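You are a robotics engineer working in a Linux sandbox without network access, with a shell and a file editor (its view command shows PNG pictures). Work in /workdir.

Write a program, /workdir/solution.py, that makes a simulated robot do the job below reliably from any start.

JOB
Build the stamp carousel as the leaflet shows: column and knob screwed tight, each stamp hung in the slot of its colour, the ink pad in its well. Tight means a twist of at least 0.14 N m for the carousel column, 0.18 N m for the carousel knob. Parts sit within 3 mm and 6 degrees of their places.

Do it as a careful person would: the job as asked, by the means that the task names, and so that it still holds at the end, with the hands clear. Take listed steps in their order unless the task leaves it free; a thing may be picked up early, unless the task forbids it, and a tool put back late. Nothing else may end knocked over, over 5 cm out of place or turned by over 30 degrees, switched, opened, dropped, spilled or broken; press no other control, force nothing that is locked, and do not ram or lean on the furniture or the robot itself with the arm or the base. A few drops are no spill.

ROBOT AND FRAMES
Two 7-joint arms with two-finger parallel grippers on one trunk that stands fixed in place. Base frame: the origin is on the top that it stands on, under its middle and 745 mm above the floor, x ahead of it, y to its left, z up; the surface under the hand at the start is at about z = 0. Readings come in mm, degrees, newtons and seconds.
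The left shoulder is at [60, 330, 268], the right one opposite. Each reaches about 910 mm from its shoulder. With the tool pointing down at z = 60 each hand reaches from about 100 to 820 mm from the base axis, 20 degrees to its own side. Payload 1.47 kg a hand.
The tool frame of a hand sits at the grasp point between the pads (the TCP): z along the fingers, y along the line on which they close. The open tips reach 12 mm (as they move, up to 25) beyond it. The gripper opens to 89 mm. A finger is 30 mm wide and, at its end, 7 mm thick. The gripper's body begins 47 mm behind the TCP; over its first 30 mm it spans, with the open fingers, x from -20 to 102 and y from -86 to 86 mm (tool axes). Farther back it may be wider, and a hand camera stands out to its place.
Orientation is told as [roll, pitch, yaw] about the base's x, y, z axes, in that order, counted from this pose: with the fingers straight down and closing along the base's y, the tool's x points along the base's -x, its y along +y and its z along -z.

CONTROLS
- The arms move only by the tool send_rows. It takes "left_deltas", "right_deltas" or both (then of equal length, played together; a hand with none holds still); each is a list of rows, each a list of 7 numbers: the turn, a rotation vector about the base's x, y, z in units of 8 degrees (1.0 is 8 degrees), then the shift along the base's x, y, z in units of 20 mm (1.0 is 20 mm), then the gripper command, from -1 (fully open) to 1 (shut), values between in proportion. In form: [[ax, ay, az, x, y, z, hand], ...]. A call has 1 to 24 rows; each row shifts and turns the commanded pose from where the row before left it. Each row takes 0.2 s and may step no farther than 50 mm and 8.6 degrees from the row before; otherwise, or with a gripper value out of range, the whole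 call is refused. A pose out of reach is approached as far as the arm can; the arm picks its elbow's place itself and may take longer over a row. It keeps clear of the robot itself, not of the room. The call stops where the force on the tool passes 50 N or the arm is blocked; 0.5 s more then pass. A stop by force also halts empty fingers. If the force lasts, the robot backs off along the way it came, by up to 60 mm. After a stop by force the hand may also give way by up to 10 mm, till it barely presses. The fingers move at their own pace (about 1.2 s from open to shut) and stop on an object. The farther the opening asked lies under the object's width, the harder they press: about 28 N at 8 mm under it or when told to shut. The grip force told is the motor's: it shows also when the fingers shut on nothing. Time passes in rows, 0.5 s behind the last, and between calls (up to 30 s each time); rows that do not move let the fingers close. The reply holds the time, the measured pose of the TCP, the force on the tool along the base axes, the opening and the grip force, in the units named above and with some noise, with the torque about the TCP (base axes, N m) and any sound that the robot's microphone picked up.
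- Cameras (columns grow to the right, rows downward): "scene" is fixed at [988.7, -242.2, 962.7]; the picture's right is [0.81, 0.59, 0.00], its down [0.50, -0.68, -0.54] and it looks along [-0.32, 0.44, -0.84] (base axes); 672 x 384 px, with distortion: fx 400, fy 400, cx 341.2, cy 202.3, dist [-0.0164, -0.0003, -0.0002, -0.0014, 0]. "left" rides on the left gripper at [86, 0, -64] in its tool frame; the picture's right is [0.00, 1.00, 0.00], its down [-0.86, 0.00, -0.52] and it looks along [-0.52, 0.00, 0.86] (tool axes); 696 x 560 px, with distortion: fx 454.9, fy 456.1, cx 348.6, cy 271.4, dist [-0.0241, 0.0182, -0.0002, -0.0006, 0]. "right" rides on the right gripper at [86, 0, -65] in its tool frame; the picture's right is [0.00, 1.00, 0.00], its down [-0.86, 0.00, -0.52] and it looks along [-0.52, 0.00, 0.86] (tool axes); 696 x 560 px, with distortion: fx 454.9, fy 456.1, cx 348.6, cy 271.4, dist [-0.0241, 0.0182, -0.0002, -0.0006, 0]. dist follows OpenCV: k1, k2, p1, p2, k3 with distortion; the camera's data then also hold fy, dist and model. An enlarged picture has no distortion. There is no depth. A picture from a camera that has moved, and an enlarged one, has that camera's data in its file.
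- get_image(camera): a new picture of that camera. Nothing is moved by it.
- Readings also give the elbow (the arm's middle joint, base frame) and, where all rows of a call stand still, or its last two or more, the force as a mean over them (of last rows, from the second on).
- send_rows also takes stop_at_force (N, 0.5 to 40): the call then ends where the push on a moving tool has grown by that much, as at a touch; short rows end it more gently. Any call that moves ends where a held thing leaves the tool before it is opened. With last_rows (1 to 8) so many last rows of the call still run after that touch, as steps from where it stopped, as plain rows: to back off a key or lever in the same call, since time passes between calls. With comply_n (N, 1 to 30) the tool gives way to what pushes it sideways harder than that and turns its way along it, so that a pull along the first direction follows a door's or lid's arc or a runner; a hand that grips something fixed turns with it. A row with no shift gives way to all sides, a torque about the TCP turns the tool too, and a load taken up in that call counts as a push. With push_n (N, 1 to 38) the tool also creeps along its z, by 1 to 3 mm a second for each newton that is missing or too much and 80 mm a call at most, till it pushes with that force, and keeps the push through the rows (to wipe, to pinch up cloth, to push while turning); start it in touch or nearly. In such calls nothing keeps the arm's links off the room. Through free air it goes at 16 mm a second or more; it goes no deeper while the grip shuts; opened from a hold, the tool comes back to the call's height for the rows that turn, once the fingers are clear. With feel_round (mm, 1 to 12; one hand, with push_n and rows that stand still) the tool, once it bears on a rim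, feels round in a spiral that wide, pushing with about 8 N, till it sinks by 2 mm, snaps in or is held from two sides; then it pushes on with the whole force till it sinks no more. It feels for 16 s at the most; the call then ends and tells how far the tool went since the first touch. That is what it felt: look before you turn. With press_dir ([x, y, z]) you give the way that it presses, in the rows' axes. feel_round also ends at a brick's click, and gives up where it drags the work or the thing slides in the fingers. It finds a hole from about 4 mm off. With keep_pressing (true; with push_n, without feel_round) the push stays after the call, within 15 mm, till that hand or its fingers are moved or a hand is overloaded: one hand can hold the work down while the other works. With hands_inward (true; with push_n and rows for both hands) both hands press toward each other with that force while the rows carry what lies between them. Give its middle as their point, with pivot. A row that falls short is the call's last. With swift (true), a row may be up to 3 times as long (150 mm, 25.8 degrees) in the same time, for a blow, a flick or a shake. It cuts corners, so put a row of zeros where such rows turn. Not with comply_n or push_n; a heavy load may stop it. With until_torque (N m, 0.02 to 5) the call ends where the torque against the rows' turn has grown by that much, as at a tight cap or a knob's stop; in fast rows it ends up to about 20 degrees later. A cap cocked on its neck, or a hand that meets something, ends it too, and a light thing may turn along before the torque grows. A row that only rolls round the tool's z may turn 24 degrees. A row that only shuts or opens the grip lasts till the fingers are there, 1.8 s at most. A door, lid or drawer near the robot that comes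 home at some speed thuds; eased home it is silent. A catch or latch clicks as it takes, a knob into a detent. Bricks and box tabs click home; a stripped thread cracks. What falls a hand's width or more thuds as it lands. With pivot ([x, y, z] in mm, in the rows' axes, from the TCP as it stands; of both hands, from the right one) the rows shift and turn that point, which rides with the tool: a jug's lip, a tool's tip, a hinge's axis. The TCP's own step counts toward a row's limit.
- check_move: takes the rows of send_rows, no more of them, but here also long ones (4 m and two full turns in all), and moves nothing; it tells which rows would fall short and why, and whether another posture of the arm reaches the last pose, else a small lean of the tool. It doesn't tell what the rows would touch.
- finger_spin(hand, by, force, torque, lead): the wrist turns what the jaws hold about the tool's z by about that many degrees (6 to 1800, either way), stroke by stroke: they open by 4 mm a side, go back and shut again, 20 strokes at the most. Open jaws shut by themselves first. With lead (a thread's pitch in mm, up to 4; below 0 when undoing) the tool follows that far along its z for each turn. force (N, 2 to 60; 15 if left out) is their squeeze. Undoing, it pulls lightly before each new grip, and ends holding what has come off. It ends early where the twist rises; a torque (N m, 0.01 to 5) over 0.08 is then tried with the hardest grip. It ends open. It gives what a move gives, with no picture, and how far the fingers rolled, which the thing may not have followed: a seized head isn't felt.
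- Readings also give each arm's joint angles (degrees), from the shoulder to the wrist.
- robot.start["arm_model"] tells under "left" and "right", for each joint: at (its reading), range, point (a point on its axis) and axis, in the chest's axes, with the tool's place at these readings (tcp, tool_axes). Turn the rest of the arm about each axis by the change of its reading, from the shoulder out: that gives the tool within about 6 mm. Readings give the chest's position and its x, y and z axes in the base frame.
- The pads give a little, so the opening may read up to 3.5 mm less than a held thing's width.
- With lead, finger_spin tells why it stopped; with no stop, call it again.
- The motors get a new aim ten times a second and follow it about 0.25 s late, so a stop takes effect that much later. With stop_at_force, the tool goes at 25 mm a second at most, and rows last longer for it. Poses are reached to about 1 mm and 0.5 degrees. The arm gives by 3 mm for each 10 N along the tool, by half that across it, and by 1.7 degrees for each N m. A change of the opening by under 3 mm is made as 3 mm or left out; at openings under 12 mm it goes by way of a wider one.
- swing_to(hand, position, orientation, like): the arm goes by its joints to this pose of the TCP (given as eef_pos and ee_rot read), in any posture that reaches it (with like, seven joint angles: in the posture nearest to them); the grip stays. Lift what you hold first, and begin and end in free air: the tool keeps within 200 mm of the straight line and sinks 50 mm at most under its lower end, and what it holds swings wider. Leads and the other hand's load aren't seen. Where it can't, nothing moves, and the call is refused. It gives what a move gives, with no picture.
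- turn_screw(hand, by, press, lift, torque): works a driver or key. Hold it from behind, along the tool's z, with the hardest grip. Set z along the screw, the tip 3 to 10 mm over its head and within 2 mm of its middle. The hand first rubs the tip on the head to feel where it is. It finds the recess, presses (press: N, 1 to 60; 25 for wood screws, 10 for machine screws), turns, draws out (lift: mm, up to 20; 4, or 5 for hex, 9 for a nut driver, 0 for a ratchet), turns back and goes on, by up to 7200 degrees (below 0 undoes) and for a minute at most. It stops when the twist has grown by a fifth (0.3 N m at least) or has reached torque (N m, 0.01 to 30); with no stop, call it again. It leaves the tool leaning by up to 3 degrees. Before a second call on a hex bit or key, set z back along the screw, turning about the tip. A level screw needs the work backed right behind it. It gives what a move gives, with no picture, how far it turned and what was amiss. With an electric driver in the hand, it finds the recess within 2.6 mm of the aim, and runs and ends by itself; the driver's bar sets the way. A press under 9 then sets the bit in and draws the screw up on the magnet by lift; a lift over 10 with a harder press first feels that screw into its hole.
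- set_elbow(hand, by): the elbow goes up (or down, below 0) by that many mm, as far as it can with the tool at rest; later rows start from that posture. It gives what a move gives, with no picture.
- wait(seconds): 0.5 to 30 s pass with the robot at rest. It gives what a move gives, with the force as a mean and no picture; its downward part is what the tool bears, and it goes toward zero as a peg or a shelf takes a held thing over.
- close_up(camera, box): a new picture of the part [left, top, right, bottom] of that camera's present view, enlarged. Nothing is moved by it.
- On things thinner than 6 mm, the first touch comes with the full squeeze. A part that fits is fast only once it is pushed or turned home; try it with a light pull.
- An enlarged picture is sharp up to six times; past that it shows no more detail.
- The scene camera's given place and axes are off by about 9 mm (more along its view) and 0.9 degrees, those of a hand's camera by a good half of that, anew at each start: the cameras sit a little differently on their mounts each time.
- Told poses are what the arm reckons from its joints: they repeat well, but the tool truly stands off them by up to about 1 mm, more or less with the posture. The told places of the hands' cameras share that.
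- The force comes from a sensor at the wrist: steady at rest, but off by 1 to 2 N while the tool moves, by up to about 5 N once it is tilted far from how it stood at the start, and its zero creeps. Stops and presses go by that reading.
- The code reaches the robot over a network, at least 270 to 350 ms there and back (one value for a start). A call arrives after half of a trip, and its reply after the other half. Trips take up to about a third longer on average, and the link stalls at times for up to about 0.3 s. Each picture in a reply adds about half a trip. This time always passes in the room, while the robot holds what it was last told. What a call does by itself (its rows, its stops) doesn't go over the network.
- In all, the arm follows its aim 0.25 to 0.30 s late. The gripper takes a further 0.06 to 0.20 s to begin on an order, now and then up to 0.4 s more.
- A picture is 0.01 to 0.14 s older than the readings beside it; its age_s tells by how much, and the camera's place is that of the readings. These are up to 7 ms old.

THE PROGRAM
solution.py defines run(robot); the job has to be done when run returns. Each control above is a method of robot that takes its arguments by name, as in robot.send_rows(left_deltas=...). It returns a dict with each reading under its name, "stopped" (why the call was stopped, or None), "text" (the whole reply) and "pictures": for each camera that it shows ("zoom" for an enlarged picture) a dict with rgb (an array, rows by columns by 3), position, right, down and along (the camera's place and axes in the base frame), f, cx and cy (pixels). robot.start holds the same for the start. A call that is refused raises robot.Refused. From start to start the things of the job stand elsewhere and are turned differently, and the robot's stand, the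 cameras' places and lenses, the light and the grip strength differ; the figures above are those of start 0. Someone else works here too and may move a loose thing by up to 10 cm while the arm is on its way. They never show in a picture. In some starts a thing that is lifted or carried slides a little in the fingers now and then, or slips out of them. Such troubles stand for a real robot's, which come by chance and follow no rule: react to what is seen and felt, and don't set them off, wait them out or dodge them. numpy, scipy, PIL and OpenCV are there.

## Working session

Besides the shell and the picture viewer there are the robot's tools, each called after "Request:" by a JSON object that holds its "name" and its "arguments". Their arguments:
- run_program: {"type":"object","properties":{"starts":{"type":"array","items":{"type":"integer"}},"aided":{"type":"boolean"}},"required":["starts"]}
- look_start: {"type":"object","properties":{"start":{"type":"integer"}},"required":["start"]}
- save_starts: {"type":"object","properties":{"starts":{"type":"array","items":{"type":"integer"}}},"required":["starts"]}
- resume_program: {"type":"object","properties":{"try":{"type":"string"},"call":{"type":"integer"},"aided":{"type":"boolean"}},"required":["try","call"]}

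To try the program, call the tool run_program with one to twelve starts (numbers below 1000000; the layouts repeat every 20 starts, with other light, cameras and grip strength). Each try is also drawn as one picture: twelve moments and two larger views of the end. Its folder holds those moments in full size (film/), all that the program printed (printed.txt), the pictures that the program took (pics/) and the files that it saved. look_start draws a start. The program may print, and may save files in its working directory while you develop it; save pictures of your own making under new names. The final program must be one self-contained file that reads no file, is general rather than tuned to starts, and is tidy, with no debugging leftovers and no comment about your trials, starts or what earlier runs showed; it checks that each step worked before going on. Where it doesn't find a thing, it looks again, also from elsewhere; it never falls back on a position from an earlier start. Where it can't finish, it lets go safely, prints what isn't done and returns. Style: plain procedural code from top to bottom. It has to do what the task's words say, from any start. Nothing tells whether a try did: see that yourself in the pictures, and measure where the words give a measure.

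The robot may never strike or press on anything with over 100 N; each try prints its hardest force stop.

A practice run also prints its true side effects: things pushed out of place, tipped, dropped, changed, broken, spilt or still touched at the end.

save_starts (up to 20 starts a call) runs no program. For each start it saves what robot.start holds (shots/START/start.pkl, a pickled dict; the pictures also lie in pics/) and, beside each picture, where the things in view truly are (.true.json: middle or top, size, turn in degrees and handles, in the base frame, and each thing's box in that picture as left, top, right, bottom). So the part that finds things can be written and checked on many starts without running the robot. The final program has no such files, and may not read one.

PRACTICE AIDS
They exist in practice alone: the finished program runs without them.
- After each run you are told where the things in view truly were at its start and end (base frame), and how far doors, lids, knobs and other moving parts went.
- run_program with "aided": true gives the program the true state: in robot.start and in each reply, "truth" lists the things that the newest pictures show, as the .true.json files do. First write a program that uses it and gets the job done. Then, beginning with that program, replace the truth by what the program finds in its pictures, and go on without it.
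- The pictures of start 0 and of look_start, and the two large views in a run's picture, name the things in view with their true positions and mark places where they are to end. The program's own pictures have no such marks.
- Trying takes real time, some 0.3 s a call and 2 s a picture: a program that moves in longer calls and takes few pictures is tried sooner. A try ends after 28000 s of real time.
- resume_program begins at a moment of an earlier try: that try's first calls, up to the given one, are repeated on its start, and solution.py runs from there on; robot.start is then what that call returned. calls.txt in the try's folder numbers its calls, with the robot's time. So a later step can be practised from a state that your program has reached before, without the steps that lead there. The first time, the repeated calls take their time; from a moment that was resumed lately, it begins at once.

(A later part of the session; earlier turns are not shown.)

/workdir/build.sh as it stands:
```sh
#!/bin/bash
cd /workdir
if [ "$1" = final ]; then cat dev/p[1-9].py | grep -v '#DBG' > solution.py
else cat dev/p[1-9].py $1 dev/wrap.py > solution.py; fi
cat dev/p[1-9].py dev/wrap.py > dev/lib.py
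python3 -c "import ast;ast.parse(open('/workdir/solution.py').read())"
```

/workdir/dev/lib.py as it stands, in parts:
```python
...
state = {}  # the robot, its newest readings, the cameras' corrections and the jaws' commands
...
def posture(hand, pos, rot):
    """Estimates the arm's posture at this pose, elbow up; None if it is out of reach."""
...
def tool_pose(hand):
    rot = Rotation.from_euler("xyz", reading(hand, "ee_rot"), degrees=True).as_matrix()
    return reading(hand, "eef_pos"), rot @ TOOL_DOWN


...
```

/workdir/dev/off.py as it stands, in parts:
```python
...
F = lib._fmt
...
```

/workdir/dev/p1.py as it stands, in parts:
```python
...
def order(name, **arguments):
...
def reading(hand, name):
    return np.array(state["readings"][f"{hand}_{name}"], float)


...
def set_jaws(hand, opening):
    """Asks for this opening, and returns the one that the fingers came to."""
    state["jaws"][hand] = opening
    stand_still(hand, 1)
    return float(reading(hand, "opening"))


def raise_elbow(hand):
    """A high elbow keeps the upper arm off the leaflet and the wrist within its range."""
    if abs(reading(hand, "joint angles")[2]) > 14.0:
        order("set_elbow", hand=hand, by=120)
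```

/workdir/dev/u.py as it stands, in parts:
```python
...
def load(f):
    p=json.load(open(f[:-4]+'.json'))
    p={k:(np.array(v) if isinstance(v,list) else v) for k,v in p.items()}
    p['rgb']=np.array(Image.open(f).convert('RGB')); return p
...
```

Request:
{"name": "run_program", "arguments": {"starts": [7,9,15], "aided": true}}

```text
start 7: the program ran to its end; ended at 112 s after 43 calls; force stops 0; side effects: none; picture: runs/019_start7/film.png
truly, at the start (base frame, mm): stamp carousel base middle [536.0, 253.0, 16.0], turned -132.0 degrees; bearing ring middle [590.0, 20.0, 21.0], turned 0.0 degrees; red office stamp middle [714.0, 686.0, 30.0], turned -68.0 degrees; orange office stamp middle [710.0, 520.0, 30.0], turned -51.0 degrees; yellow office stamp middle [424.0, 545.0, 38.0], turned 7.0 degrees; green office stamp middle [509.0, 638.0, 38.0], turned -156.0 degrees; teal office stamp middle [628.0, 581.0, 38.0], turned 155.0 degrees; blue office stamp middle [407.0, 626.0, 38.0], turned -115.0 degrees; purple office stamp middle [678.0, 594.0, 38.0], turned 170.0 degrees; pink office stamp middle [602.0, 665.0, 38.0], turned 122.0 degrees; slotted wheel middle [503.0, -153.0, 22.0], turned 175.0 degrees; spacer sleeve middle [710.0, -12.0, 8.0], turned 157.0 degrees; clip dish middle [644.0, -204.0, 12.0], turned -4.0 degrees; blue ink pad tin middle [445.0, 484.0, 18.0], turned -101.0 degrees; carousel column middle [435.0, 20.0, 67.0], turned 0.0 degrees; carousel knob middle [632.0, -74.0, 24.0], turned 0.0 degrees
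truly, at the end (base frame, mm): stamp carousel base middle [536.0, 253.0, 16.0], turned -132.0 degrees; bearing ring middle [590.0, 20.0, 21.0], turned 0.0 degrees; red office stamp middle [714.0, 686.0, 30.0], turned -68.0 degrees; orange office stamp middle [710.0, 520.0, 30.0], turned -51.0 degrees; yellow office stamp middle [424.0, 545.0, 38.0], turned 7.0 degrees; green office stamp middle [509.0, 638.0, 38.0], turned -156.0 degrees; teal office stamp middle [628.0, 581.0, 38.0], turned 155.0 degrees; blue office stamp middle [407.0, 626.0, 38.0], turned -115.0 degrees; purple office stamp middle [678.0, 594.0, 38.0], turned 170.0 degrees; pink office stamp middle [602.0, 665.0, 38.0], turned 122.0 degrees; slotted wheel middle [503.0, -153.0, 22.0], turned 175.0 degrees; spacer sleeve middle [710.0, -12.0, 8.0], turned 157.0 degrees; clip dish middle [644.0, -204.0, 12.0], turned -4.0 degrees; blue ink pad tin middle [445.0, 484.0, 18.0], turned -101.0 degrees; carousel column middle [435.0, 20.0, 67.0], turned 0.0 degrees; carousel knob middle [632.0, -74.0, 24.0], turned 0.0 degrees
^^^^^^^^^^^^^^^^^^^^^^^^^
  File "solution.py", line 890, in crowding
    fingers, body = (pos + points @ rot.T for points in hand_points(round(opening)))
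                                                                    ~~~~~^^^^^^^^^
TypeError: type numpy.ndarray doesn't define __round__ method

start 9: the program ran to its end; ended at 123 s after 41 calls; force stops 0; side effects: none; picture: runs/019_start9/film.png
truly, at the start (base frame, mm): stamp carousel base middle [563.0, 257.0, 16.0], turned 77.0 degrees; bearing ring middle [590.0, 20.0, 21.0], turned 0.0 degrees; red office stamp middle [531.0, 561.0, 38.0], turned 55.0 degrees; orange office stamp middle [492.0, 617.0, 38.0], turned 97.0 degrees; yellow office stamp middle [405.0, 645.0, 38.0], turned 166.0 degrees; green office stamp middle [639.0, 528.0, 38.0], turned 36.0 degrees; teal office stamp middle [694.0, 715.0, 30.0], turned -137.0 degrees; blue office stamp middle [713.0, 605.0, 30.0], turned 144.0 degrees; purple office stamp middle [456.0, 510.0, 38.0], turned 147.0 degrees; pink office stamp middle [393.0, 487.0, 38.0], turned 67.0 degrees; slotted wheel middle [475.0, -174.0, 22.0], turned -156.0 degrees; spacer sleeve middle [557.0, -27.0, 16.0], turned -164.0 degrees; clip dish middle [713.0, -196.0, 11.0], turned 176.0 degrees; blue ink pad tin middle [506.0, 698.0, 15.0], turned 22.0 degrees; carousel column middle [435.0, 20.0, 67.0], turned 0.0 degrees; carousel knob middle [619.0, -91.0, 24.0], turned 21.0 degrees
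truly, at the end (base frame, mm): stamp carousel base middle [563.0, 257.0, 16.0], turned 77.0 degrees; bearing ring middle [590.0, 20.0, 21.0], turned 0.0 degrees; red office stamp middle [531.0, 561.0, 38.0], turned 55.0 degrees; orange office stamp middle [492.0, 617.0, 38.0], turned 97.0 degrees; yellow office stamp middle [405.0, 645.0, 38.0], turned 166.0 degrees; green office stamp middle [639.0, 528.0, 38.0], turned 36.0 degrees; teal office stamp middle [694.0, 715.0, 30.0], turned -137.0 degrees; blue office stamp middle [713.0, 605.0, 30.0], turned 144.0 degrees; purple office stamp middle [456.0, 510.0, 38.0], turned 147.0 degrees; pink office stamp middle [393.0, 487.0, 38.0], turned 67.0 degrees; slotted wheel middle [475.0, -174.0, 22.0], turned -156.0 degrees; spacer sleeve middle [557.0, -27.0, 16.0], turned -164.0 degrees; clip dish middle [713.0, -196.0, 11.0], turned 176.0 degrees; blue ink pad tin middle [506.0, 698.0, 15.0], turned 22.0 degrees; carousel column middle [435.0, 20.0, 67.0], turned 0.0 degrees; carousel knob middle [619.0, -91.0, 24.0], turned 21.0 degrees
^^^^^^^^^^^^^^^^^^^^^^^^^
  File "solution.py", line 890, in crowding
    fingers, body = (pos + points @ rot.T for points in hand_points(round(opening)))
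                                                                    ~~~~~^^^^^^^^^
TypeError: type numpy.ndarray doesn't define __round__ method

start 15: the program ran to its end; ended at 105 s after 42 calls; force stops 0; side effects: none; picture: runs/019_start15/film.png
truly, at the start (base frame, mm): stamp carousel base middle [617.0, 227.0, 16.0], turned -112.0 degrees; bearing ring middle [590.0, 20.0, 21.0], turned 0.0 degrees; red office stamp middle [711.0, 617.0, 30.0], turned -121.0 degrees; orange office stamp middle [700.0, 695.0, 30.0], turned -110.0 degrees; yellow office stamp middle [512.0, 663.0, 38.0], turned -145.0 degrees; green office stamp middle [666.0, 468.0, 38.0], turned 110.0 degrees; teal office stamp middle [500.0, 568.0, 38.0], turned -106.0 degrees; blue office stamp middle [585.0, 557.0, 38.0], turned 150.0 degrees; purple office stamp middle [712.0, 560.0, 30.0], turned 38.0 degrees; pink office stamp middle [416.0, 649.0, 38.0], turned 174.0 degrees; slotted wheel middle [489.0, -148.0, 22.0], turned 18.0 degrees; spacer sleeve middle [482.0, -8.0, 16.0], turned 179.0 degrees; clip dish middle [635.0, -120.0, 15.0], turned 79.0 degrees; blue ink pad tin middle [408.0, 580.0, 18.0], turned -92.0 degrees; carousel column middle [435.0, 20.0, 67.0], turned 0.0 degrees; carousel knob middle [714.0, -74.0, 16.0], turned -127.0 degrees
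truly, at the end (base frame, mm): stamp carousel base middle [617.0, 227.0, 16.0], turned -112.0 degrees; bearing ring middle [590.0, 20.0, 21.0], turned 0.0 degrees; red office stamp middle [711.0, 617.0, 30.0], turned -121.0 degrees; orange office stamp middle [700.0, 695.0, 30.0], turned -110.0 degrees; yellow office stamp middle [512.0, 663.0, 38.0], turned -145.0 degrees; green office stamp middle [666.0, 468.0, 38.0], turned 110.0 degrees; teal office stamp middle [500.0, 568.0, 38.0], turned -106.0 degrees; blue office stamp middle [585.0, 557.0, 38.0], turned 150.0 degrees; purple office stamp middle [712.0, 560.0, 30.0], turned 38.0 degrees; pink office stamp middle [416.0, 649.0, 38.0], turned 174.0 degrees; slotted wheel middle [489.0, -148.0, 22.0], turned 18.0 degrees; spacer sleeve middle [482.0, -8.0, 16.0], turned 179.0 degrees; clip dish middle [635.0, -120.0, 15.0], turned 79.0 degrees; blue ink pad tin middle [408.0, 580.0, 18.0], turned -92.0 degrees; carousel column middle [435.0, 20.0, 67.0], turned 0.0 degrees; carousel knob middle [714.0, -74.0, 16.0], turned -127.0 degrees
^^^^^^^^^^^^^^^^^^^^^^^^^
  File "solution.py", line 890, in crowding
    fingers, body = (pos + points @ rot.T for points in hand_points(round(opening)))
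                                                                    ~~~~~^^^^^^^^^
TypeError: type numpy.ndarray doesn't define __round__ method
```

```bash
cd /workdir && cut -c1-260 runs/019_start7/out.txt | head -90
```

```text
3 3s    >> set_elbow left hand out of reach, approached as far as the arm can: row 1
4 9s   at left [500.0 480.0 300.0] [-161.18 [0.0 -0.0 0.0]] err [0.3 1.0 0.4] j [-25.9 -2.7 6.9 108.0 0.2 74.7 -0.4] est [-2.85 74.52 0.00]
6 16s   at right [380.0 -480.0 300.0] [154.89 [0.0 -0.0 0.0]] err [0.0 1.6 -1.2] j [-18.1 -24.7 -5.7 129.0 -2.2 75.7 2.2] est [-24.52 75.63 0.00]
7 19s   at left [540.0 340.0 330.0] [-90.00 [0.0 -0.0 0.0]] err [0.5 -1.0 0.0] j [-17.5 0.1 16.6 100.1 -0.2 79.6 89.0] est [0.10 79.80 88.81]
8 19s found <base [535.1 247.2 -0.0] t0.0>-33 y-131.3> 1.20 E[-0.9 -5.8 -0.0] t0 y-132.0
9 21s    >> set_elbow left hand out of reach, approached as far as the arm can: row 1
10 23s   at left [550.3 322.3 286.0] [-49.88 [0.0 -0.0 0.0]] err [-0.3 0.4 0.2] j [-15.6 2.2 16.8 104.9 -0.7 72.8 131.7] est [2.24 72.97 131.02]
12 25s    >> set_elbow left hand out of reach, approached as far as the arm can: row 1
13 28s   at left [583.7 208.8 206.0] [-142.88 [0.0 -0.0 0.0]] err [0.4 -0.5 -0.5] j [-13.4 16.2 29.6 102.6 -8.8 63.9 56.3] est [13.87 62.85 50.15]
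15 30s    >> set_elbow left hand out of reach, approached as far as the arm can: row 1
16 34s   at left [611.5 241.5 286.0] [124.12 [0.0 -0.0 0.0]] err [0.4 -0.3 0.4] j [-24.8 20.1 41.6 87.0 -13.3 77.8 -38.6] est [15.98 76.82 -46.76]
18 36s    >> set_elbow left hand out of reach, approached as far as the arm can: row 1
19 40s   at left [552.7 187.8 206.0] [31.12 [0.0 -0.0 0.0]] err [-0.0 -0.6 -0.2] j [-8.5 10.4 26.3 109.2 -5.1 61.7 -129.0] est [9.24 61.35 -132.79]
20 40s calibrated left <base [535.8 253.1 -0.0] t0.0>-15 y-131.4> 0.99 [-3.2 -3.7 -0.6 0.2 0.4 0.2] E[-0.2 0.1 -0.0] t0 y-132.0
20 40s found <base [535.8 253.1 -0.0] t0.0>-15 y-131.4> 1.00 E[-0.2 0.1 -0.0] t0 y-132.0
21 42s    >> set_elbow left hand out of reach, approached as far as the arm can: row 1
22 44s   at left [550.0 500.0 320.0] [90.00 [0.0 -0.0 0.0]] err [-0.5 0.1 -0.1] j [-25.5 7.8 7.1 92.5 -1.4 79.8 -108.2] est [7.76 79.75 -109.13]
24 51s   at left [540.0 700.0 320.0] [-90.00 [0.0 -0.0 0.0]] err [0.7 0.2 0.5] j [-26.1 29.5 -17.9 62.9 8.5 88.8 48.0] est [28.21 87.95 52.37]
26 53s    >> set_elbow left hand out of reach, approached as far as the arm can: row 1
27 58s   at left [560.0 0.0 300.0] [-90.00 [0.0 -0.0 0.0]] err [-0.8 -1.2 -0.9] j [26.1 25.8 10.4 71.4 -4.4 83.2 126.0] est [25.52 83.27 123.42]
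28 58s leaflet [0.78 <leaflet [350.0 236.0 0.0] t0.0>0 y-2.0>] <leaflet [350.5 240.8 -0.0] t0.0>90 y-1.4> 0.62
28 58s found <wheel [503.3 -152.4 8.8] t0.4>89 y175.3> 0.84 E[0.3 0.7 0.8] t0 y175.0
29 64s   at left [500.0 480.0 300.0] [-161.18 [0.0 -0.0 0.0]] err [-0.5 0.2 0.6] j [-5.8 -3.2 -12.8 108.6 -0.6 74.2 0.6] est [-2.85 74.52 0.00]
30 67s   at right [504.3 -183.9 252.5] [91.84 [0.0 -0.0 0.0]] err [0.2 0.8 0.8] j [-11.4 -1.1 29.3 113.7 0.7 67.6 106.0] est [-1.27 66.91 -106.36]
32 69s    >> set_elbow right hand out of reach, approached as far as the arm can: row 1
33 73s   at right [510.3 -149.5 192.5] [-158.16 [0.0 -0.0 0.0]] err [-0.0 0.1 0.3] j [-8.9 5.6 31.4 117.3 -2.9 57.6 2.1] est [4.94 57.91 0.00]
35 75s    >> set_elbow right hand out of reach, approached as far as the arm can: row 1
36 79s   at right [482.2 -128.8 252.5] [-48.16 [0.0 -0.0 0.0]] err [-0.1 0.6 0.6] j [-7.8 -1.8 32.8 114.6 1.2 66.6 -107.3] est [-1.27 66.91 106.36]
37 79s calibrated right <wheel [503.2 -152.8 8.8] t0.4>89 y175.0> 0.90 [0.5 -3.1 -6.6 -0.7 -0.3 -0.3] E[0.2 0.3 0.8] t0 y175.0
37 79s found <wheel [503.2 -152.8 8.8] t0.4>89 y175.0> 1.00 E[0.2 0.3 0.8] t0 y175.0
38 81s    >> set_elbow right hand out of reach, approached as far as the arm can: row 1
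40 88s   at right [540.0 -260.0 300.0] [90.00 [0.0 -0.0 0.0]] err [1.0 0.1 1.2] j [-14.5 1.3 23.0 103.6 -0.4 75.1 98.6] est [1.06 75.05 -98.30]
41 88s found <pad [445.1 484.3 9.1] t0.1>-158 y-101.1> 0.88 E[0.1 0.3 1.1] t0 y-101.0
41 88s found <yellow stamp [424.3 544.6 8.2] t0.5>-147 y2.1> 0.64 E[0.1 -0.5 0.2] t0 y7.0
41 88s found <green stamp [508.0 637.5 7.9] t0.9>69 y-3.2> 0.50 E[-0.9 -0.1 -0.1] t0 y-156.0
41 88s found <teal stamp [627.5 582.5 7.2] t0.8>-53 y4.1> 0.50 E[-0.2 1.2 -0.8] t0 y155.0
41 88s found <blue stamp [407.1 625.9 8.4] t0.8>129 y-3.3> 0.58 E[-0.2 0.2 0.4] t0 y-115.0
41 88s found <purple stamp [677.5 596.1 7.7] t1.3>-70 y2.0> 0.58 E[-0.2 1.5 -0.3] t0 y170.0
41 88s found <pink stamp [601.3 666.4 7.7] t0.4>-52 y0.5> 0.90 E[-0.6 1.2 -0.3] t0 y122.0
41 88s found <red stamp [713.7 686.8 -0.8] t0.7>7 y6.0> 0.62 E[0.1 0.9 -0.8] t0 y-68.0
41 88s found <orange stamp [710.1 521.2 -0.5] t0.2>-116 y-9.0> 0.64 E[0.1 1.1 -0.5] t0 y-51.0
41 88s found <column [435.3 20.8 10.7] t0.4>-50 y1.8> 0.75 E[0.6 0.5 3.2] t0 y0.0
41 88s found <ring [589.9 20.2 19.9] t0.7>66 y1.4> 0.84 E[-0.0 0.3 2.9] t0 y0.0
41 88s found <dish [643.7 -203.0 7.1] t9.8>-88 y-4.2> 0.89 E[-0.3 -0.2 2.0] t10 y-4.0
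41 88s found <knob [632.5 -73.9 9.6] t0.1>-26 y-0.0> 1.07 E[0.5 0.1 1.6] t0 y0.0
41 88s found <sleeve [710.5 -12.3 2.0] t0.0>-146 y0.0> 0.64 E[0.5 -0.3 2.0] t0 y157.0
41 88s plan column direct left [55 95 11.60 13] 0 0.00 [435.7 20.4 97.7] [135.00 [0.3 0.3 -0.0]]
42 109s    >> set_elbow right hand out of reach, approached as far as the arm can: row 1
43 112s   at right [380.0 -480.0 300.0] [154.89 [0.0 -0.0 0.0]] err [-0.6 0.1 0.2] j [-19.8 -24.6 -4.3 128.8 -2.0 75.9 1.7] est [-24.52 75.63 0.00]
43 112s CRASH Traceback (most recent call last):
  File "solution.py", line 1737, in run
    else: _run(robot)
          ~~~~^^^^^^^
  File "solution.py", line 1695, in run
    build()
    ~~~~~^^
  File "solution.py", line 1677, in build
    if all(do_step(name) for name in STACK):
       ~~~^^^^^^^^^^^^^^^^^^^^^^^^^^^^^^^^^
  File "solution.py", line 1677, in <genexpr>
    if all(do_step(name) for name in STACK):
           ~~~~~~~^^^^^^
  File "solution.py", line 1652, in do_step
    fetch(name)
    ~~~~~^^^^^^
  File "solution.py", line 1375, in fetch
    grasp = approach(grasp)
  File "solution.py", line 1122, in approach
    travel(hand, grasp["pos"] - grasp["rot"][:, 2] * HOVER, grasp["rot"])
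    ~~~~~~^^^^^^^^^^^^^^^^^^^^^^^^^^^^^^^^^^^^^^^^^^^^^^^^^^^^^^^^^^^^^^^
  File "solution.py", line 952, in travel
    ways[key] = poses, sum(0.02 + crowding(maps, *pose, opening, load)
                       ~~~^^^^^^^^^^^^^^^^^^^^^^^^^^^^^^^^^^^^^^^^^^^^
                           + 5.0 * (strain(hand, *pose, maps, 180.0) >= IMPOSSIBLE) for pose in poses)
                           ^^^^^^^^^^^^^^^^^^^^^^^^^^^^^^^^^^^^^^^^^^^^^^^^^^^^^^^^^^^^^^^^^^^^^^^^^^^
  File "solution.py", line 952, in <genexpr>
    ways[key] = poses, sum(0.02 + crowding(maps, *pose, opening, load)
                                  ~~~~~~~~^^^^^^^^^^^^^^^^^^^^^^^^^^^^
  File "solution.py", line 890, in crowding
    fingers, body = (pos + points @ rot.T for points in hand_points(round(opening)))
                                                                    ~~~~~^^^^^^^^^
TypeError: type numpy.ndarray doesn't define __round__ method

43 112s real 149.92 cpu 23.04
```

```bash
cd /workdir && cat > /tmp/e.py <<'E'
import sys; sys.path.insert(0,'dev')
from off import *
for s in (7,9):
  L=pickle.load(open('runs/019_start%d/log.pkl'%s,'rb'))
  prev=None
  for i,(n,k,rd,tr,p) in enumerate(L['log']):
    if n=='set_elbow':
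        h=k['hand']; state['readings']=prev; est=posture(h,*tool_pose(h))
        print(i,h,F(np.array(prev[h+'_elbow'])),F(np.array(rd[h+'_elbow'])),F(est['elbow']),prev[h+'_joint angles'][1:3],rd[h+'_joint angles'][1:3],'%.1f'%(rd['time']-prev['time']), F(np.array(rd[h+'_eef_pos'])-prev[h+'_eef_pos']))
    prev=rd
E
python3 /tmp/e.py
```

```text
2 left [22.9 270.9 556.8] [22.9 270.9 556.8] [5.2 307.4 559.7] [-22.9, 17.8] [-22.9, 17.8] 1.2 [0.0 0.0 0.0]
8 left [113.0 331.1 561.0] [113.0 331.1 561.0] [113.3 330.9 560.9] [0.1, 16.6] [0.1, 16.6] 1.9 [-0.1 0.3 -0.1]
11 left [123.1 332.2 559.0] [123.1 332.2 559.0] [122.9 329.0 559.0] [2.2, 16.8] [2.1, 16.8] 1.8 [0.0 0.0 0.1]
14 left [188.1 334.1 536.9] [188.1 334.1 536.9] [180.3 302.1 538.9] [16.2, 29.6] [16.1, 29.6] 1.8 [-0.1 0.2 0.0]
17 left [199.0 355.8 529.9] [191.9 325.0 535.0] [189.3 309.4 535.4] [20.1, 41.6] [16.4, 15.5] 2.1 [0.0 0.2 0.1]
20 left [161.0 322.0 547.9] [161.9 322.0 548.1] [155.6 302.4 548.6] [10.4, 26.3] [10.4, 26.3] 1.9 [0.1 0.0 0.0]
25 left [222.1 426.9 498.0] [222.1 426.9 498.0] [207.8 443.5 500.1] [29.5, -17.9] [29.5, -17.9] 1.8 [0.1 0.0 -0.3]
31 right [105.1 -313.1 562.1] [105.1 -313.1 562.1] [105.5 -315.0 561.8] [-1.1, 29.3] [-1.1, 29.3] 1.7 [0.0 0.1 0.1]
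34 right [136.2 -314.1 555.1] [136.2 -314.1 555.1] [131.3 -301.7 555.7] [5.6, 31.4] [5.5, 31.4] 1.8 [-0.1 -0.3 0.0]
37 right [97.9 -307.0 562.1] [97.9 -307.0 562.1] [100.4 -310.7 562.3] [-1.8, 32.8] [-1.8, 32.8] 1.9 [0.1 -0.1 -0.1]
41 right [118.1 -323.9 560.2] [118.1 -323.9 560.2] [118.0 -321.6 559.9] [1.3, 23.0] [1.3, 23.0] 20.7 [-0.1 -0.1 0.0]
2 left [-17.9 244.0 542.0] [-17.9 244.0 542.0] [-40.2 292.8 545.9] [-32.6, 15.2] [-32.6, 15.2] 1.2 [0.0 0.0 0.1]
12 left [206.0 332.1 527.0] [206.0 332.1 527.0] [199.8 302.1 529.3] [19.9, 23.3] [19.8, 23.3] 1.8 [0.0 0.4 0.1]
15 left [216.8 353.0 519.9] [212.0 326.8 524.0] [209.7 310.6 524.6] [23.4, 33.7] [20.8, 14.3] 2.1 [0.0 0.0 0.2]
18 left [183.1 328.1 539.0] [183.1 328.1 539.0] [175.7 300.6 540.7] [14.9, 27.3] [14.9, 27.3] 2.0 [0.1 -0.1 0.2]
23 left [220.0 429.0 499.0] [220.0 429.0 499.0] [207.3 443.6 500.4] [29.3, -16.2] [29.3, -16.2] 1.8 [0.1 -0.3 0.0]
29 right [69.0 -308.2 565.0] [69.0 -308.2 565.0] [74.6 -325.6 565.3] [-8.2, 26.6] [-8.2, 26.5] 1.9 [0.0 -0.4 0.1]
32 right [105.9 -311.1 562.1] [105.1 -311.0 561.9] [106.3 -312.3 561.5] [-0.7, 24.3] [-0.7, 24.3] 1.8 [0.1 -0.1 0.2]
35 right [68.1 -311.0 565.1] [68.1 -311.0 565.1] [73.3 -323.9 565.3] [-7.9, 20.2] [-7.8, 20.2] 1.9 [0.1 0.0 -0.2]
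39 right [116.0 -323.1 559.8] [116.0 -323.1 559.8] [115.7 -321.8 560.3] [0.8, 17.6] [0.7, 17.6] 31.8 [-0.1 0.2 0.0]
```

```bash
cd /workdir && python3 - <<'E'
import re
p='dev/p1.py'; s=open(p).read()
s=s.replace('''    return np.array(state["readings"][f"{hand}_{name}"], float)
''','''    return np.array(state["readings"][f"{hand}_{name}"], float)[()]
''')
s=s.replace('''    if abs(reading(hand, "joint angles")[2]) > 14.0:
        order(''','''    arm = posture(hand, *tool_pose(hand))
    if not arm or reading(hand, "elbow")[2] < arm["elbow"][2] - 7.0:
        order(''')
s=s.replace('return float(reading(hand, "opening"))','return reading(hand, "opening")')
open(p,'w').write(s)
p='dev/p2.py'; s=open(p).read()
s=s.replace('float(reading(hand, "opening"))','reading(hand, "opening")')
open(p,'w').write(s)
E
./build.sh
```

```text
(no output)
```

Request:
{"name": "run_program", "arguments": {"starts": [7,15], "aided": true}}

```text
start 7: the program ran to its end; ended at 2296 s after 1232 calls; force stops 0; side effects: none; picture: runs/020_start7/film.png
truly, at the start (base frame, mm): stamp carousel base middle [536.0, 253.0, 16.0], turned -132.0 degrees; bearing ring middle [590.0, 20.0, 21.0], turned 0.0 degrees; red office stamp middle [714.0, 686.0, 30.0], turned -68.0 degrees; orange office stamp middle [710.0, 520.0, 30.0], turned -51.0 degrees; yellow office stamp middle [424.0, 545.0, 38.0], turned 7.0 degrees; green office stamp middle [509.0, 638.0, 38.0], turned -156.0 degrees; teal office stamp middle [628.0, 581.0, 38.0], turned 155.0 degrees; blue office stamp middle [407.0, 626.0, 38.0], turned -115.0 degrees; purple office stamp middle [678.0, 594.0, 38.0], turned 170.0 degrees; pink office stamp middle [602.0, 665.0, 38.0], turned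 122.0 degrees; slotted wheel middle [503.0, -153.0, 22.0], turned 175.0 degrees; spacer sleeve middle [710.0, -12.0, 8.0], turned 157.0 degrees; clip dish middle [644.0, -204.0, 12.0], turned -4.0 degrees; blue ink pad tin middle [445.0, 484.0, 18.0], turned -101.0 degrees; carousel column middle [435.0, 20.0, 67.0], turned 0.0 degrees; carousel knob middle [632.0, -74.0, 24.0], turned 0.0 degrees
truly, at the end (base frame, mm): stamp carousel base middle [536.0, 253.0, 16.0], turned -131.0 degrees; red office stamp middle [714.0, 686.0, 30.0], turned -68.0 degrees; orange office stamp middle [714.0, 521.0, 30.0], turned -53.0 degrees; yellow office stamp middle [428.0, 547.0, 38.0], turned 7.0 degrees; green office stamp middle [512.0, 641.0, 38.0], turned -156.0 degrees; teal office stamp middle [632.0, 585.0, 38.0], turned 156.0 degrees; blue office stamp middle [411.0, 629.0, 38.0], turned -115.0 degrees; purple office stamp middle [682.0, 598.0, 38.0], turned 170.0 degrees; pink office stamp middle [605.0, 669.0, 38.0], turned 122.0 degrees; slotted wheel middle [566.0, 287.0, 90.0], turned -148.0 degrees; clip dish middle [565.0, 287.0, 128.0], turned 150.0 degrees; blue ink pad tin middle [449.0, 487.0, 18.0], turned -101.0 degrees; carousel knob middle [566.0, 287.0, 141.0], turned -12.0 degrees; stamp board middle [546.0, 559.0, 4.0], turned 95.0 degrees; stamp carousel leaflet middle [289.0, 236.0, 133.0], turned 84.0 degrees; yellow t-shirt middle [229.0, 674.0, 30.0], its own corners (two of the hem, then the upper outer ends) [[247.0, 771.0, 6.0], [305.0, 621.0, 7.0], [265.0, 631.0, 6.0], [185.0, 754.0, 9.0]], the middle of its top edge [222.0, 646.0, 8.0], 22% lying open
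wheel: the wheel slipped out of the fingers
sleeve: the sleeve slipped out of the fingers
knob: the knob does not get snug
knob: the knob does not get snug
knob: the knob does not get snug
knob: the knob is not tight
knob: the knob does not get snug
knob: the knob does not get snug
Not done: knob, yellow stamp, green stamp, teal stamp, blue stamp, purple stamp, pink stamp, red stamp, orange stamp, pad.

start 15: the program ran to its end; ended at 3507 s after 1729 calls; force stops 0; side effects: none; picture: runs/020_start15/film.png
truly, at the start (base frame, mm): stamp carousel base middle [617.0, 227.0, 16.0], turned -112.0 degrees; bearing ring middle [590.0, 20.0, 21.0], turned 0.0 degrees; red office stamp middle [711.0, 617.0, 30.0], turned -121.0 degrees; orange office stamp middle [700.0, 695.0, 30.0], turned -110.0 degrees; yellow office stamp middle [512.0, 663.0, 38.0], turned -145.0 degrees; green office stamp middle [666.0, 468.0, 38.0], turned 110.0 degrees; teal office stamp middle [500.0, 568.0, 38.0], turned -106.0 degrees; blue office stamp middle [585.0, 557.0, 38.0], turned 150.0 degrees; purple office stamp middle [712.0, 560.0, 30.0], turned 38.0 degrees; pink office stamp middle [416.0, 649.0, 38.0], turned 174.0 degrees; slotted wheel middle [489.0, -148.0, 22.0], turned 18.0 degrees; spacer sleeve middle [482.0, -8.0, 16.0], turned 179.0 degrees; clip dish middle [635.0, -120.0, 15.0], turned 79.0 degrees; blue ink pad tin middle [408.0, 580.0, 18.0], turned -92.0 degrees; carousel column middle [435.0, 20.0, 67.0], turned 0.0 degrees; carousel knob middle [714.0, -74.0, 16.0], turned -127.0 degrees
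truly, at the end (base frame, mm): stamp carousel base middle [616.0, 228.0, 16.0], turned -111.0 degrees; red office stamp middle [581.0, 291.0, 73.0], turned -171.0 degrees; orange office stamp middle [579.0, 248.0, 73.0], turned -120.0 degrees; yellow office stamp middle [575.0, 168.0, 25.0], turned 68.0 degrees; green office stamp middle [654.0, 218.0, 73.0], turned -5.0 degrees; teal office stamp middle [686.0, 246.0, 73.0], turned -131.0 degrees; blue office stamp middle [686.0, 292.0, 73.0], turned 96.0 degrees; purple office stamp middle [654.0, 322.0, 73.0], turned -135.0 degrees; pink office stamp middle [590.0, 418.0, 13.0], turned -64.0 degrees; slotted wheel middle [633.0, 270.0, 90.0], turned 22.0 degrees; clip dish middle [632.0, 270.0, 128.0], turned 112.0 degrees; blue ink pad tin middle [562.0, 151.0, 39.0], turned -120.0 degrees; carousel column middle [632.0, 270.0, 78.0], turned 48.0 degrees; carousel knob middle [632.0, 270.0, 141.0], turned -66.0 degrees; stamp board middle [540.0, 555.0, 4.0], turned 90.0 degrees; stamp carousel leaflet middle [262.0, 239.0, 133.0], turned 85.0 degrees
column: the column is not screwed down
column: the column is not screwed down
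knob: the knob does not get snug
pink stamp: the wheel is not where it was
pink stamp: the wheel is not where it was
pink stamp: the wheel is not where it was
pink stamp: the pink stamp does not go into its slot
pink stamp: the wheel is not where it was
pink stamp: the wheel is not where it was
yellow stamp: the wheel is not where it was
yellow stamp: the wheel is not where it was
yellow stamp: the wheel is not where it was
yellow stamp: the wheel is not where it was
yellow stamp: the wheel is not where it was
yellow stamp: the wheel is not where it was
pad: the pad does not line up with its place
pad: the pad does not come to bear on its seat
pad: the pad does not come to bear on its seat
pad: the pad does not come to bear on its seat
pad: the pad does not come to bear on its seat
pad: the pad does not come to bear on its seat
Not done: yellow stamp, pink stamp, pad.
```

```bash
cd /workdir && grep -v '  at ' runs/020_start15/out.txt | cut -c1-230 | sed -n 20,150p
```

```text
34 80s found <column [434.1 20.1 9.5] t0.4>-66 y2.4> 0.74 E[-0.7 -0.3 2.0] t0 y0.0
34 80s found <ring [589.1 20.9 19.5] t0.1>-19 y0.3> 0.80 E[-0.9 0.9 2.5] t0 y0.0
34 80s found <sleeve [482.0 -7.7 9.9] t0.1>89 y-0.3> 0.85 E[-0.0 0.3 1.9] t0 y179.0
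34 80s found <dish [635.2 -118.7 9.5] t0.4>-179 y-2.7> 0.80 E[0.2 1.3 1.5] t0 y79.0
34 80s found <knob [713.9 -72.2 1.6] t0.6>-1 y-0.1> 0.95 E[0.0 1.8 1.6] t0 y-127.0
34 80s plan column direct left [55 95 11.60 13] 0 0.00 [434.4 19.5 96.5] [120.00 [0.4 0.2 -0.0]]
38 103s seen <column [434.9 19.7 10.0] t0.6>-66 y1.4> 0.88 was <column [434.1 20.1 9.5] t0.4>-66 y2.4> E[0.2 -0.9 2.5] t0 y0.0
38 103s found <column [434.9 19.7 10.0] t0.6>-66 y1.4> 1.00 E[0.2 -0.9 2.5] t0 y0.0
41 110s gripped column 0.00 12.00 28.10
45 117s base <base [616.9 226.4 -0.0] t0.0>-73 y-112.0> 0.99 [-0.0 -0.1 0.0]
46 117s held <column [0.7 0.3 87.9] t179.4>176 y-61.2> 0.80 was <column [-0.0 0.4 88.0] t179.8>110 y-61.2> E[1.1 -0.5 2.2] t1 y48.0
48 123s    >> send_rows stopped in row 14 (left hand): the force on the tool changed by as much as was asked; the commanded pose now lies on the row's line, as far along as the tool got
48 123s lowered 6.65 2.15 [0.7 0.0 -2.4] E[1.2 -1.2 1.7] t0 y48.0
52 127s in place? <column [633.4 268.7 24.1] t0.5>-39 y-112.0> 0.85 0.75 1.33 [-0.4 0.6 6.1] E[0.9 -0.6 0.6] t0 y48.0
52 127s found <column [633.8 268.1 24.1] t0.0>-72 y-112.0> 1.00 E[0.8 -0.9 0.6] t0 y48.0
59 145s stroke 261.40 -0.02 [633.6 268.3 111.1] [0.1 0.6 -0.3] T[633.0, 269.0, 82.0] y129.0 t0
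61 148s stroke 281.40 -0.02 [633.6 268.2 111.1] [-0.2 -0.5 -0.3] T[633.0, 269.0, 82.0] y111.0 t0
67 160s stroke 261.40 -0.03 [633.8 268.6 110.0] [-0.6 0.3 -0.1] T[633.0, 269.0, 81.0] y-166.0 t0
69 163s stroke 281.40 -0.03 [633.8 268.4 110.0] [-0.2 -0.4 -0.2] T[633.0, 269.0, 80.0] y176.0 t0
75 175s stroke 261.10 -0.02 [633.8 268.5 109.1] [0.1 -0.2 0.1] T[633.0, 269.0, 80.0] y-102.0 t0
77 178s stroke 281.10 -0.02 [633.9 268.3 109.1] [-0.3 0.4 0.1] T[633.0, 269.0, 79.0] y-121.0 t0
83 190s stroke 261.30 0.02 [633.1 267.9 108.5] [-2.8 -0.1 0.9] T[633.0, 269.0, 78.0] y-41.0 t0
85 193s stroke 281.30 0.02 [633.1 268.0 108.5] [-2.8 -0.7 0.7] T[633.0, 269.0, 78.0] y-60.0 t0
90 204s    >> send_rows stopped in row 13 (left hand): the torque grew by the amount asked; the commanded pose is now the measured one
91 205s stroke 230.30 -0.06 [633.7 268.3 107.8] [1.3 1.9 -0.5] T[633.0, 269.0, 78.0] y62.0 t0
92 207s    >> send_rows stopped in row 3 (left hand): the torque grew by the amount asked; the commanded pose is now the measured one
93 208s stroke 256.10 -0.04 [632.1 266.9 108.0] [-0.9 0.1 0.3] T[633.0, 269.0, 78.0] y61.0 t0
94 209s    >> send_rows stopped in row 2 (left hand): the torque grew by the amount asked; the commanded pose is now the measured one
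95 210s stroke 276.10 -0.03 [632.0 267.1 108.0] [-0.1 -0.1 0.1] T[633.0, 269.0, 78.0] y61.0 t0
100 219s    >> send_rows stopped in row 2 (left hand): the torque grew by the amount asked; the commanded pose is now the measured one
101 221s stroke 20.00 -0.05 [633.3 268.2 108.0] [3.9 0.0 -0.2] T[633.0, 269.0, 78.0] y60.0 t0
102 222s    >> send_rows stopped in row 3 (left hand): the torque grew by the amount asked; the commanded pose is now the measured one
103 223s stroke 48.10 -0.04 [633.2 268.4 108.1] [1.0 -2.6 0.1] T[633.0, 269.0, 78.0] y59.0 t0
104 224s    >> send_rows stopped in row 2 (left hand): the torque grew by the amount asked; the commanded pose is now the measured one
105 226s stroke 68.10 -0.02 [633.3 268.7 108.2] [0.3 1.2 0.4] T[633.0, 269.0, 78.0] y59.0 t0
106 227s    >> send_rows stopped in row 3 (left hand): the torque grew by the amount asked; the commanded pose is now the measured one
107 228s stroke 89.20 -0.05 [632.8 267.3 108.2] [-0.7 -2.6 0.3] T[633.0, 269.0, 78.0] y59.0 t0
108 230s    >> send_rows stopped in row 3 (left hand): the torque grew by the amount asked; the commanded pose is now the measured one
109 231s stroke 116.90 0.01 [633.2 268.2 108.1] [-1.4 -1.2 0.6] T[633.0, 269.0, 78.0] y59.0 t0
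110 232s    >> send_rows stopped in row 3 (left hand): the torque grew by the amount asked; the commanded pose is now the measured one
111 234s stroke 145.90 -0.03 [633.6 268.3 108.2] [-0.4 -0.2 0.1] T[633.0, 269.0, 78.0] y59.0 t0
112 235s    >> send_rows stopped in row 3 (left hand): the torque grew by the amount asked; the commanded pose is now the measured one
113 236s stroke 174.00 -0.04 [633.8 268.0 108.3] [-0.2 0.0 0.2] T[633.0, 269.0, 78.0] y59.0 t0
114 238s    >> send_rows stopped in row 3 (left hand): the torque grew by the amount asked; the commanded pose is now the measured one
115 239s stroke 202.10 -0.02 [633.8 267.5 108.5] [1.2 -1.2 0.1] T[633.0, 269.0, 78.0] y58.0 t0
116 240s    >> send_rows stopped in row 3 (left hand): the torque grew by the amount asked; the commanded pose is now the measured one
117 242s stroke 232.20 -0.03 [633.2 268.6 108.3] [0.5 -0.2 -0.1] T[633.0, 269.0, 78.0] y58.0 t0
118 243s    >> send_rows stopped in row 3 (left hand): the torque grew by the amount asked; the commanded pose is now the measured one
119 244s stroke 255.70 -0.03 [633.2 268.7 108.4] [0.5 -0.2 0.1] T[633.0, 269.0, 78.0] y58.0 t0
120 246s    >> send_rows stopped in row 2 (left hand): the torque grew by the amount asked; the commanded pose is now the measured one
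121 247s stroke 275.70 -0.01 [633.1 268.4 108.4] [-0.2 -0.9 0.4] T[633.0, 269.0, 78.0] y58.0 t0
126 256s    >> send_rows stopped in row 2 (left hand): the torque grew by the amount asked; the commanded pose is now the measured one
127 257s stroke 20.00 0.01 [633.4 268.5 108.3] [0.3 0.2 -0.1] T[633.0, 269.0, 78.0] y58.0 t0
128 258s    >> send_rows stopped in row 3 (left hand): the torque grew by the amount asked; the commanded pose is now the measured one
129 259s stroke 47.60 -0.03 [633.3 268.9 108.4] [0.0 -0.1 0.1] T[633.0, 269.0, 78.0] y58.0 t0
130 261s    >> send_rows stopped in row 3 (left hand): the torque grew by the amount asked; the commanded pose is now the measured one
131 262s stroke 75.40 -0.02 [633.4 268.6 108.4] [-0.9 -1.7 0.0] T[633.0, 269.0, 78.0] y58.0 t0
132 264s    >> send_rows stopped in row 3 (left hand): the torque grew by the amount asked; the commanded pose is now the measured one
133 265s stroke 104.80 -0.03 [633.9 268.9 108.6] [-1.8 -0.3 0.2] T[633.0, 269.0, 78.0] y58.0 t0
134 266s    >> send_rows stopped in row 3 (left hand): the torque grew by the amount asked; the commanded pose is now the measured one
135 267s stroke 129.90 -0.01 [634.5 268.7 108.7] [0.1 0.2 0.0] T[633.0, 269.0, 78.0] y58.0 t0
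136 269s    >> send_rows stopped in row 3 (left hand): the torque grew by the amount asked; the commanded pose is now the measured one
137 270s stroke 161.80 -0.05 [634.4 267.7 108.7] [-0.8 -0.2 0.5] T[633.0, 269.0, 78.0] y58.0 t0
138 272s    >> send_rows stopped in row 3 (left hand): the torque grew by the amount asked; the commanded pose is now the measured one
139 273s stroke 186.50 -0.02 [634.3 266.7 108.7] [0.2 -0.5 -0.1] T[633.0, 269.0, 78.0] y58.0 t0
140 274s    >> send_rows stopped in row 3 (left hand): the torque grew by the amount asked; the commanded pose is now the measured one
141 276s stroke 214.00 -0.04 [633.5 266.4 108.8] [0.3 -0.3 0.3] T[633.0, 269.0, 78.0] y58.0 t0
142 277s    >> send_rows stopped in row 3 (left hand): the torque grew by the amount asked; the commanded pose is now the measured one
143 278s stroke 246.80 -0.06 [632.5 266.8 108.7] [-0.1 0.1 -0.1] T[633.0, 269.0, 78.0] y58.0 t0
144 280s    >> send_rows stopped in row 2 (left hand): the torque grew by the amount asked; the commanded pose is now the measured one
145 281s stroke 270.80 -0.04 [632.0 267.3 108.7] [0.3 -0.6 -0.1] T[633.0, 269.0, 78.0] y58.0 t0
150 290s    >> send_rows stopped in row 3 (left hand): the torque grew by the amount asked; the commanded pose is now the measured one
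151 291s stroke 20.00 -0.07 [633.3 267.8 109.1] [2.6 -0.9 0.1] T[633.0, 269.0, 78.0] y58.0 t0
152 293s    >> send_rows stopped in row 3 (left hand): the torque grew by the amount asked; the commanded pose is now the measured one
153 294s stroke 42.60 -0.03 [633.0 269.7 109.2] [0.6 0.0 0.4] T[633.0, 269.0, 78.0] y58.0 t0
154 295s    >> send_rows stopped in row 3 (left hand): the torque grew by the amount asked; the commanded pose is now the measured one
155 296s stroke 72.20 -0.05 [633.5 268.6 109.2] [-1.8 -2.1 0.5] T[633.0, 269.0, 78.0] y58.0 t0
156 298s    >> send_rows stopped in row 3 (left hand): the torque grew by the amount asked; the commanded pose is now the measured one
157 300s stroke 119.70 0.00 [634.4 268.6 109.5] [-1.5 -0.1 0.4] T[633.0, 269.0, 78.0] y58.0 t0
158 301s    >> send_rows stopped in row 3 (left hand): the torque grew by the amount asked; the commanded pose is now the measured one
159 302s stroke 148.80 0.01 [634.3 267.7 109.6] [1.1 0.0 0.0] T[633.0, 269.0, 78.0] y58.0 t0
160 304s    >> send_rows stopped in row 4 (left hand): the torque grew by the amount asked; the commanded pose is now the measured one
161 306s stroke 206.10 -0.00 [633.2 267.6 109.9] [-0.2 2.2 0.3] T[633.0, 269.0, 78.0] y58.0 t0
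162 307s    >> send_rows stopped in row 3 (left hand): the torque grew by the amount asked; the commanded pose is now the measured one
163 308s stroke 236.40 -0.05 [631.6 265.2 109.7] [-0.3 -0.2 0.5] T[633.0, 269.0, 78.0] y58.0 t0
164 310s    >> send_rows stopped in row 2 (left hand): the torque grew by the amount asked; the commanded pose is now the measured one
165 311s stroke 270.10 -0.06 [630.8 267.2 109.5] [0.1 -0.4 -0.1] T[633.0, 269.0, 78.0] y58.0 t0
170 320s    >> send_rows stopped in row 3 (left hand): the torque grew by the amount asked; the commanded pose is now the measured one
171 321s stroke 20.00 -0.02 [632.4 269.1 110.3] [2.6 -0.5 0.5] T[633.0, 269.0, 78.0] y57.0 t0
172 323s    >> send_rows stopped in row 3 (left hand): the torque grew by the amount asked; the commanded pose is now the measured one
173 324s stroke 48.10 -0.03 [633.1 270.5 110.3] [-0.4 -2.9 0.0] T[633.0, 269.0, 78.0] y57.0 t0
174 325s    >> send_rows stopped in row 3 (left hand): the torque grew by the amount asked; the commanded pose is now the measured one
175 326s stroke 76.70 0.01 [634.9 272.4 110.6] [0.7 1.6 0.4] T[633.0, 269.0, 78.0] y57.0 t0
176 328s    >> send_rows stopped in row 3 (left hand): the torque grew by the amount asked; the commanded pose is now the measured one
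177 329s stroke 103.50 -0.01 [635.7 270.0 110.3] [-1.2 -0.4 0.9] T[633.0, 269.0, 78.0] y57.0 t0
178 331s    >> send_rows stopped in row 2 (left hand): the torque grew by the amount asked; the commanded pose is now the measured one
179 332s stroke 127.20 -0.03 [636.0 268.7 110.6] [-0.2 0.0 -0.1] T[633.0, 269.0, 78.0] y57.0 t0
180 333s    >> send_rows stopped in row 2 (left hand): the torque grew by the amount asked; the commanded pose is now the measured one
181 334s stroke 147.20 -0.04 [636.2 268.4 110.6] [0.3 -0.2 0.1] T[633.0, 269.0, 78.0] y57.0 t0
182 336s    >> send_rows stopped in row 3 (left hand): the torque grew by the amount asked; the commanded pose is now the measured one
183 337s stroke 172.40 -0.04 [635.6 266.9 110.7] [0.0 -0.2 0.3] T[633.0, 269.0, 78.0] y57.0 t0
184 338s    >> send_rows stopped in row 3 (left hand): the torque grew by the amount asked; the commanded pose is now the measured one
185 340s stroke 199.60 -0.02 [634.9 265.5 110.8] [-0.3 0.1 0.6] T[633.0, 269.0, 78.0] y57.0 t0
186 341s    >> send_rows stopped in row 3 (left hand): the torque grew by the amount asked; the commanded pose is now the measured one
187 342s stroke 225.80 -0.04 [633.5 264.2 110.6] [0.2 -0.3 0.0] T[633.0, 269.0, 78.0] y57.0 t0
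188 344s    >> send_rows stopped in row 3 (left hand): the torque grew by the amount asked; the commanded pose is now the measured one
189 345s stroke 252.20 -0.02 [631.4 264.2 110.6] [0.7 -0.1 -0.1] T[633.0, 269.0, 78.0] y57.0 t0
190 346s    >> send_rows stopped in row 2 (left hand): the torque grew by the amount asked; the commanded pose is now the measured one
191 348s stroke 272.20 -0.02 [630.5 263.5 110.6] [-1.3 -1.3 0.4] T[633.0, 269.0, 78.0] y57.0 t0
196 356s    >> send_rows stopped in row 2 (left hand): the torque grew by the amount asked; the commanded pose is now the measured one
197 357s stroke 20.00 -0.04 [633.4 267.6 111.2] [2.5 -1.1 0.3] T[633.0, 269.0, 78.0] y56.0 t0
198 359s    >> send_rows stopped in row 3 (left hand): the torque grew by the amount asked; the commanded pose is now the measured one
199 360s stroke 50.90 -0.04 [633.0 267.8 111.4] [0.9 -2.0 0.1] T[633.0, 269.0, 78.0] y56.0 t0
200 361s    >> send_rows stopped in row 3 (left hand): the torque grew by the amount asked; the commanded pose is now the measured one
201 363s stroke 76.30 0.01 [633.4 268.9 111.3] [-0.4 -1.8 0.2] T[633.0, 269.0, 78.0] y56.0 t0
202 364s    >> send_rows stopped in row 3 (left hand): the torque grew by the amount asked; the commanded pose is now the measured one
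203 365s stroke 105.60 -0.02 [633.7 268.7 111.4] [-2.2 -1.4 0.9] T[633.0, 269.0, 78.0] y56.0 t0
204 367s    >> send_rows stopped in row 3 (left hand): the torque grew by the amount asked; the commanded pose is now the measured one
205 368s stroke 132.40 0.01 [634.4 268.7 111.1] [-1.5 -1.0 0.4] T[633.0, 269.0, 78.0] y56.0 t0
206 370s    >> send_rows stopped in row 2 (left hand): the torque grew by the amount asked; the commanded pose is now the measured one
207 371s stroke 158.20 -0.02 [634.3 268.0 111.4] [-0.5 -0.3 0.7] T[633.0, 269.0, 78.0] y56.0 t0
208 372s    >> send_rows stopped in row 3 (left hand): the torque grew by the amount asked; the commanded pose is now the measured one
209 373s stroke 178.20 -0.04 [634.8 267.4 111.3] [0.7 -0.8 0.4] T[633.0, 269.0, 78.0] y56.0 t0
210 375s    >> send_rows stopped in row 3 (left hand): the torque grew by the amount asked; the commanded pose is now the measured one
211 376s stroke 198.20 0.01 [634.3 266.9 111.3] [-0.8 -0.1 0.3] T[633.0, 269.0, 78.0] y56.0 t0
212 377s    >> send_rows stopped in row 2 (left hand): the torque grew by the amount asked; the commanded pose is now the measured one
213 379s stroke 222.90 -0.03 [633.4 265.5 111.3] [-0.6 -0.2 0.2] T[633.0, 269.0, 78.0] y56.0 t0
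214 380s    >> send_rows stopped in row 2 (left hand): the torque grew by the amount asked; the commanded pose is now the measured one
215 381s stroke 242.90 -0.01 [633.0 265.2 111.3] [1.6 -0.4 -0.1] T[633.0, 269.0, 78.0] y56.0 t0
216 383s    >> send_rows stopped in row 2 (left hand): the torque grew by the amount asked; the commanded pose is now the measured one
217 384s stroke 268.00 -0.04 [631.6 265.4 111.3] [0.4 -0.3 0.2] T[633.0, 269.0, 78.0] y56.0 t0
```

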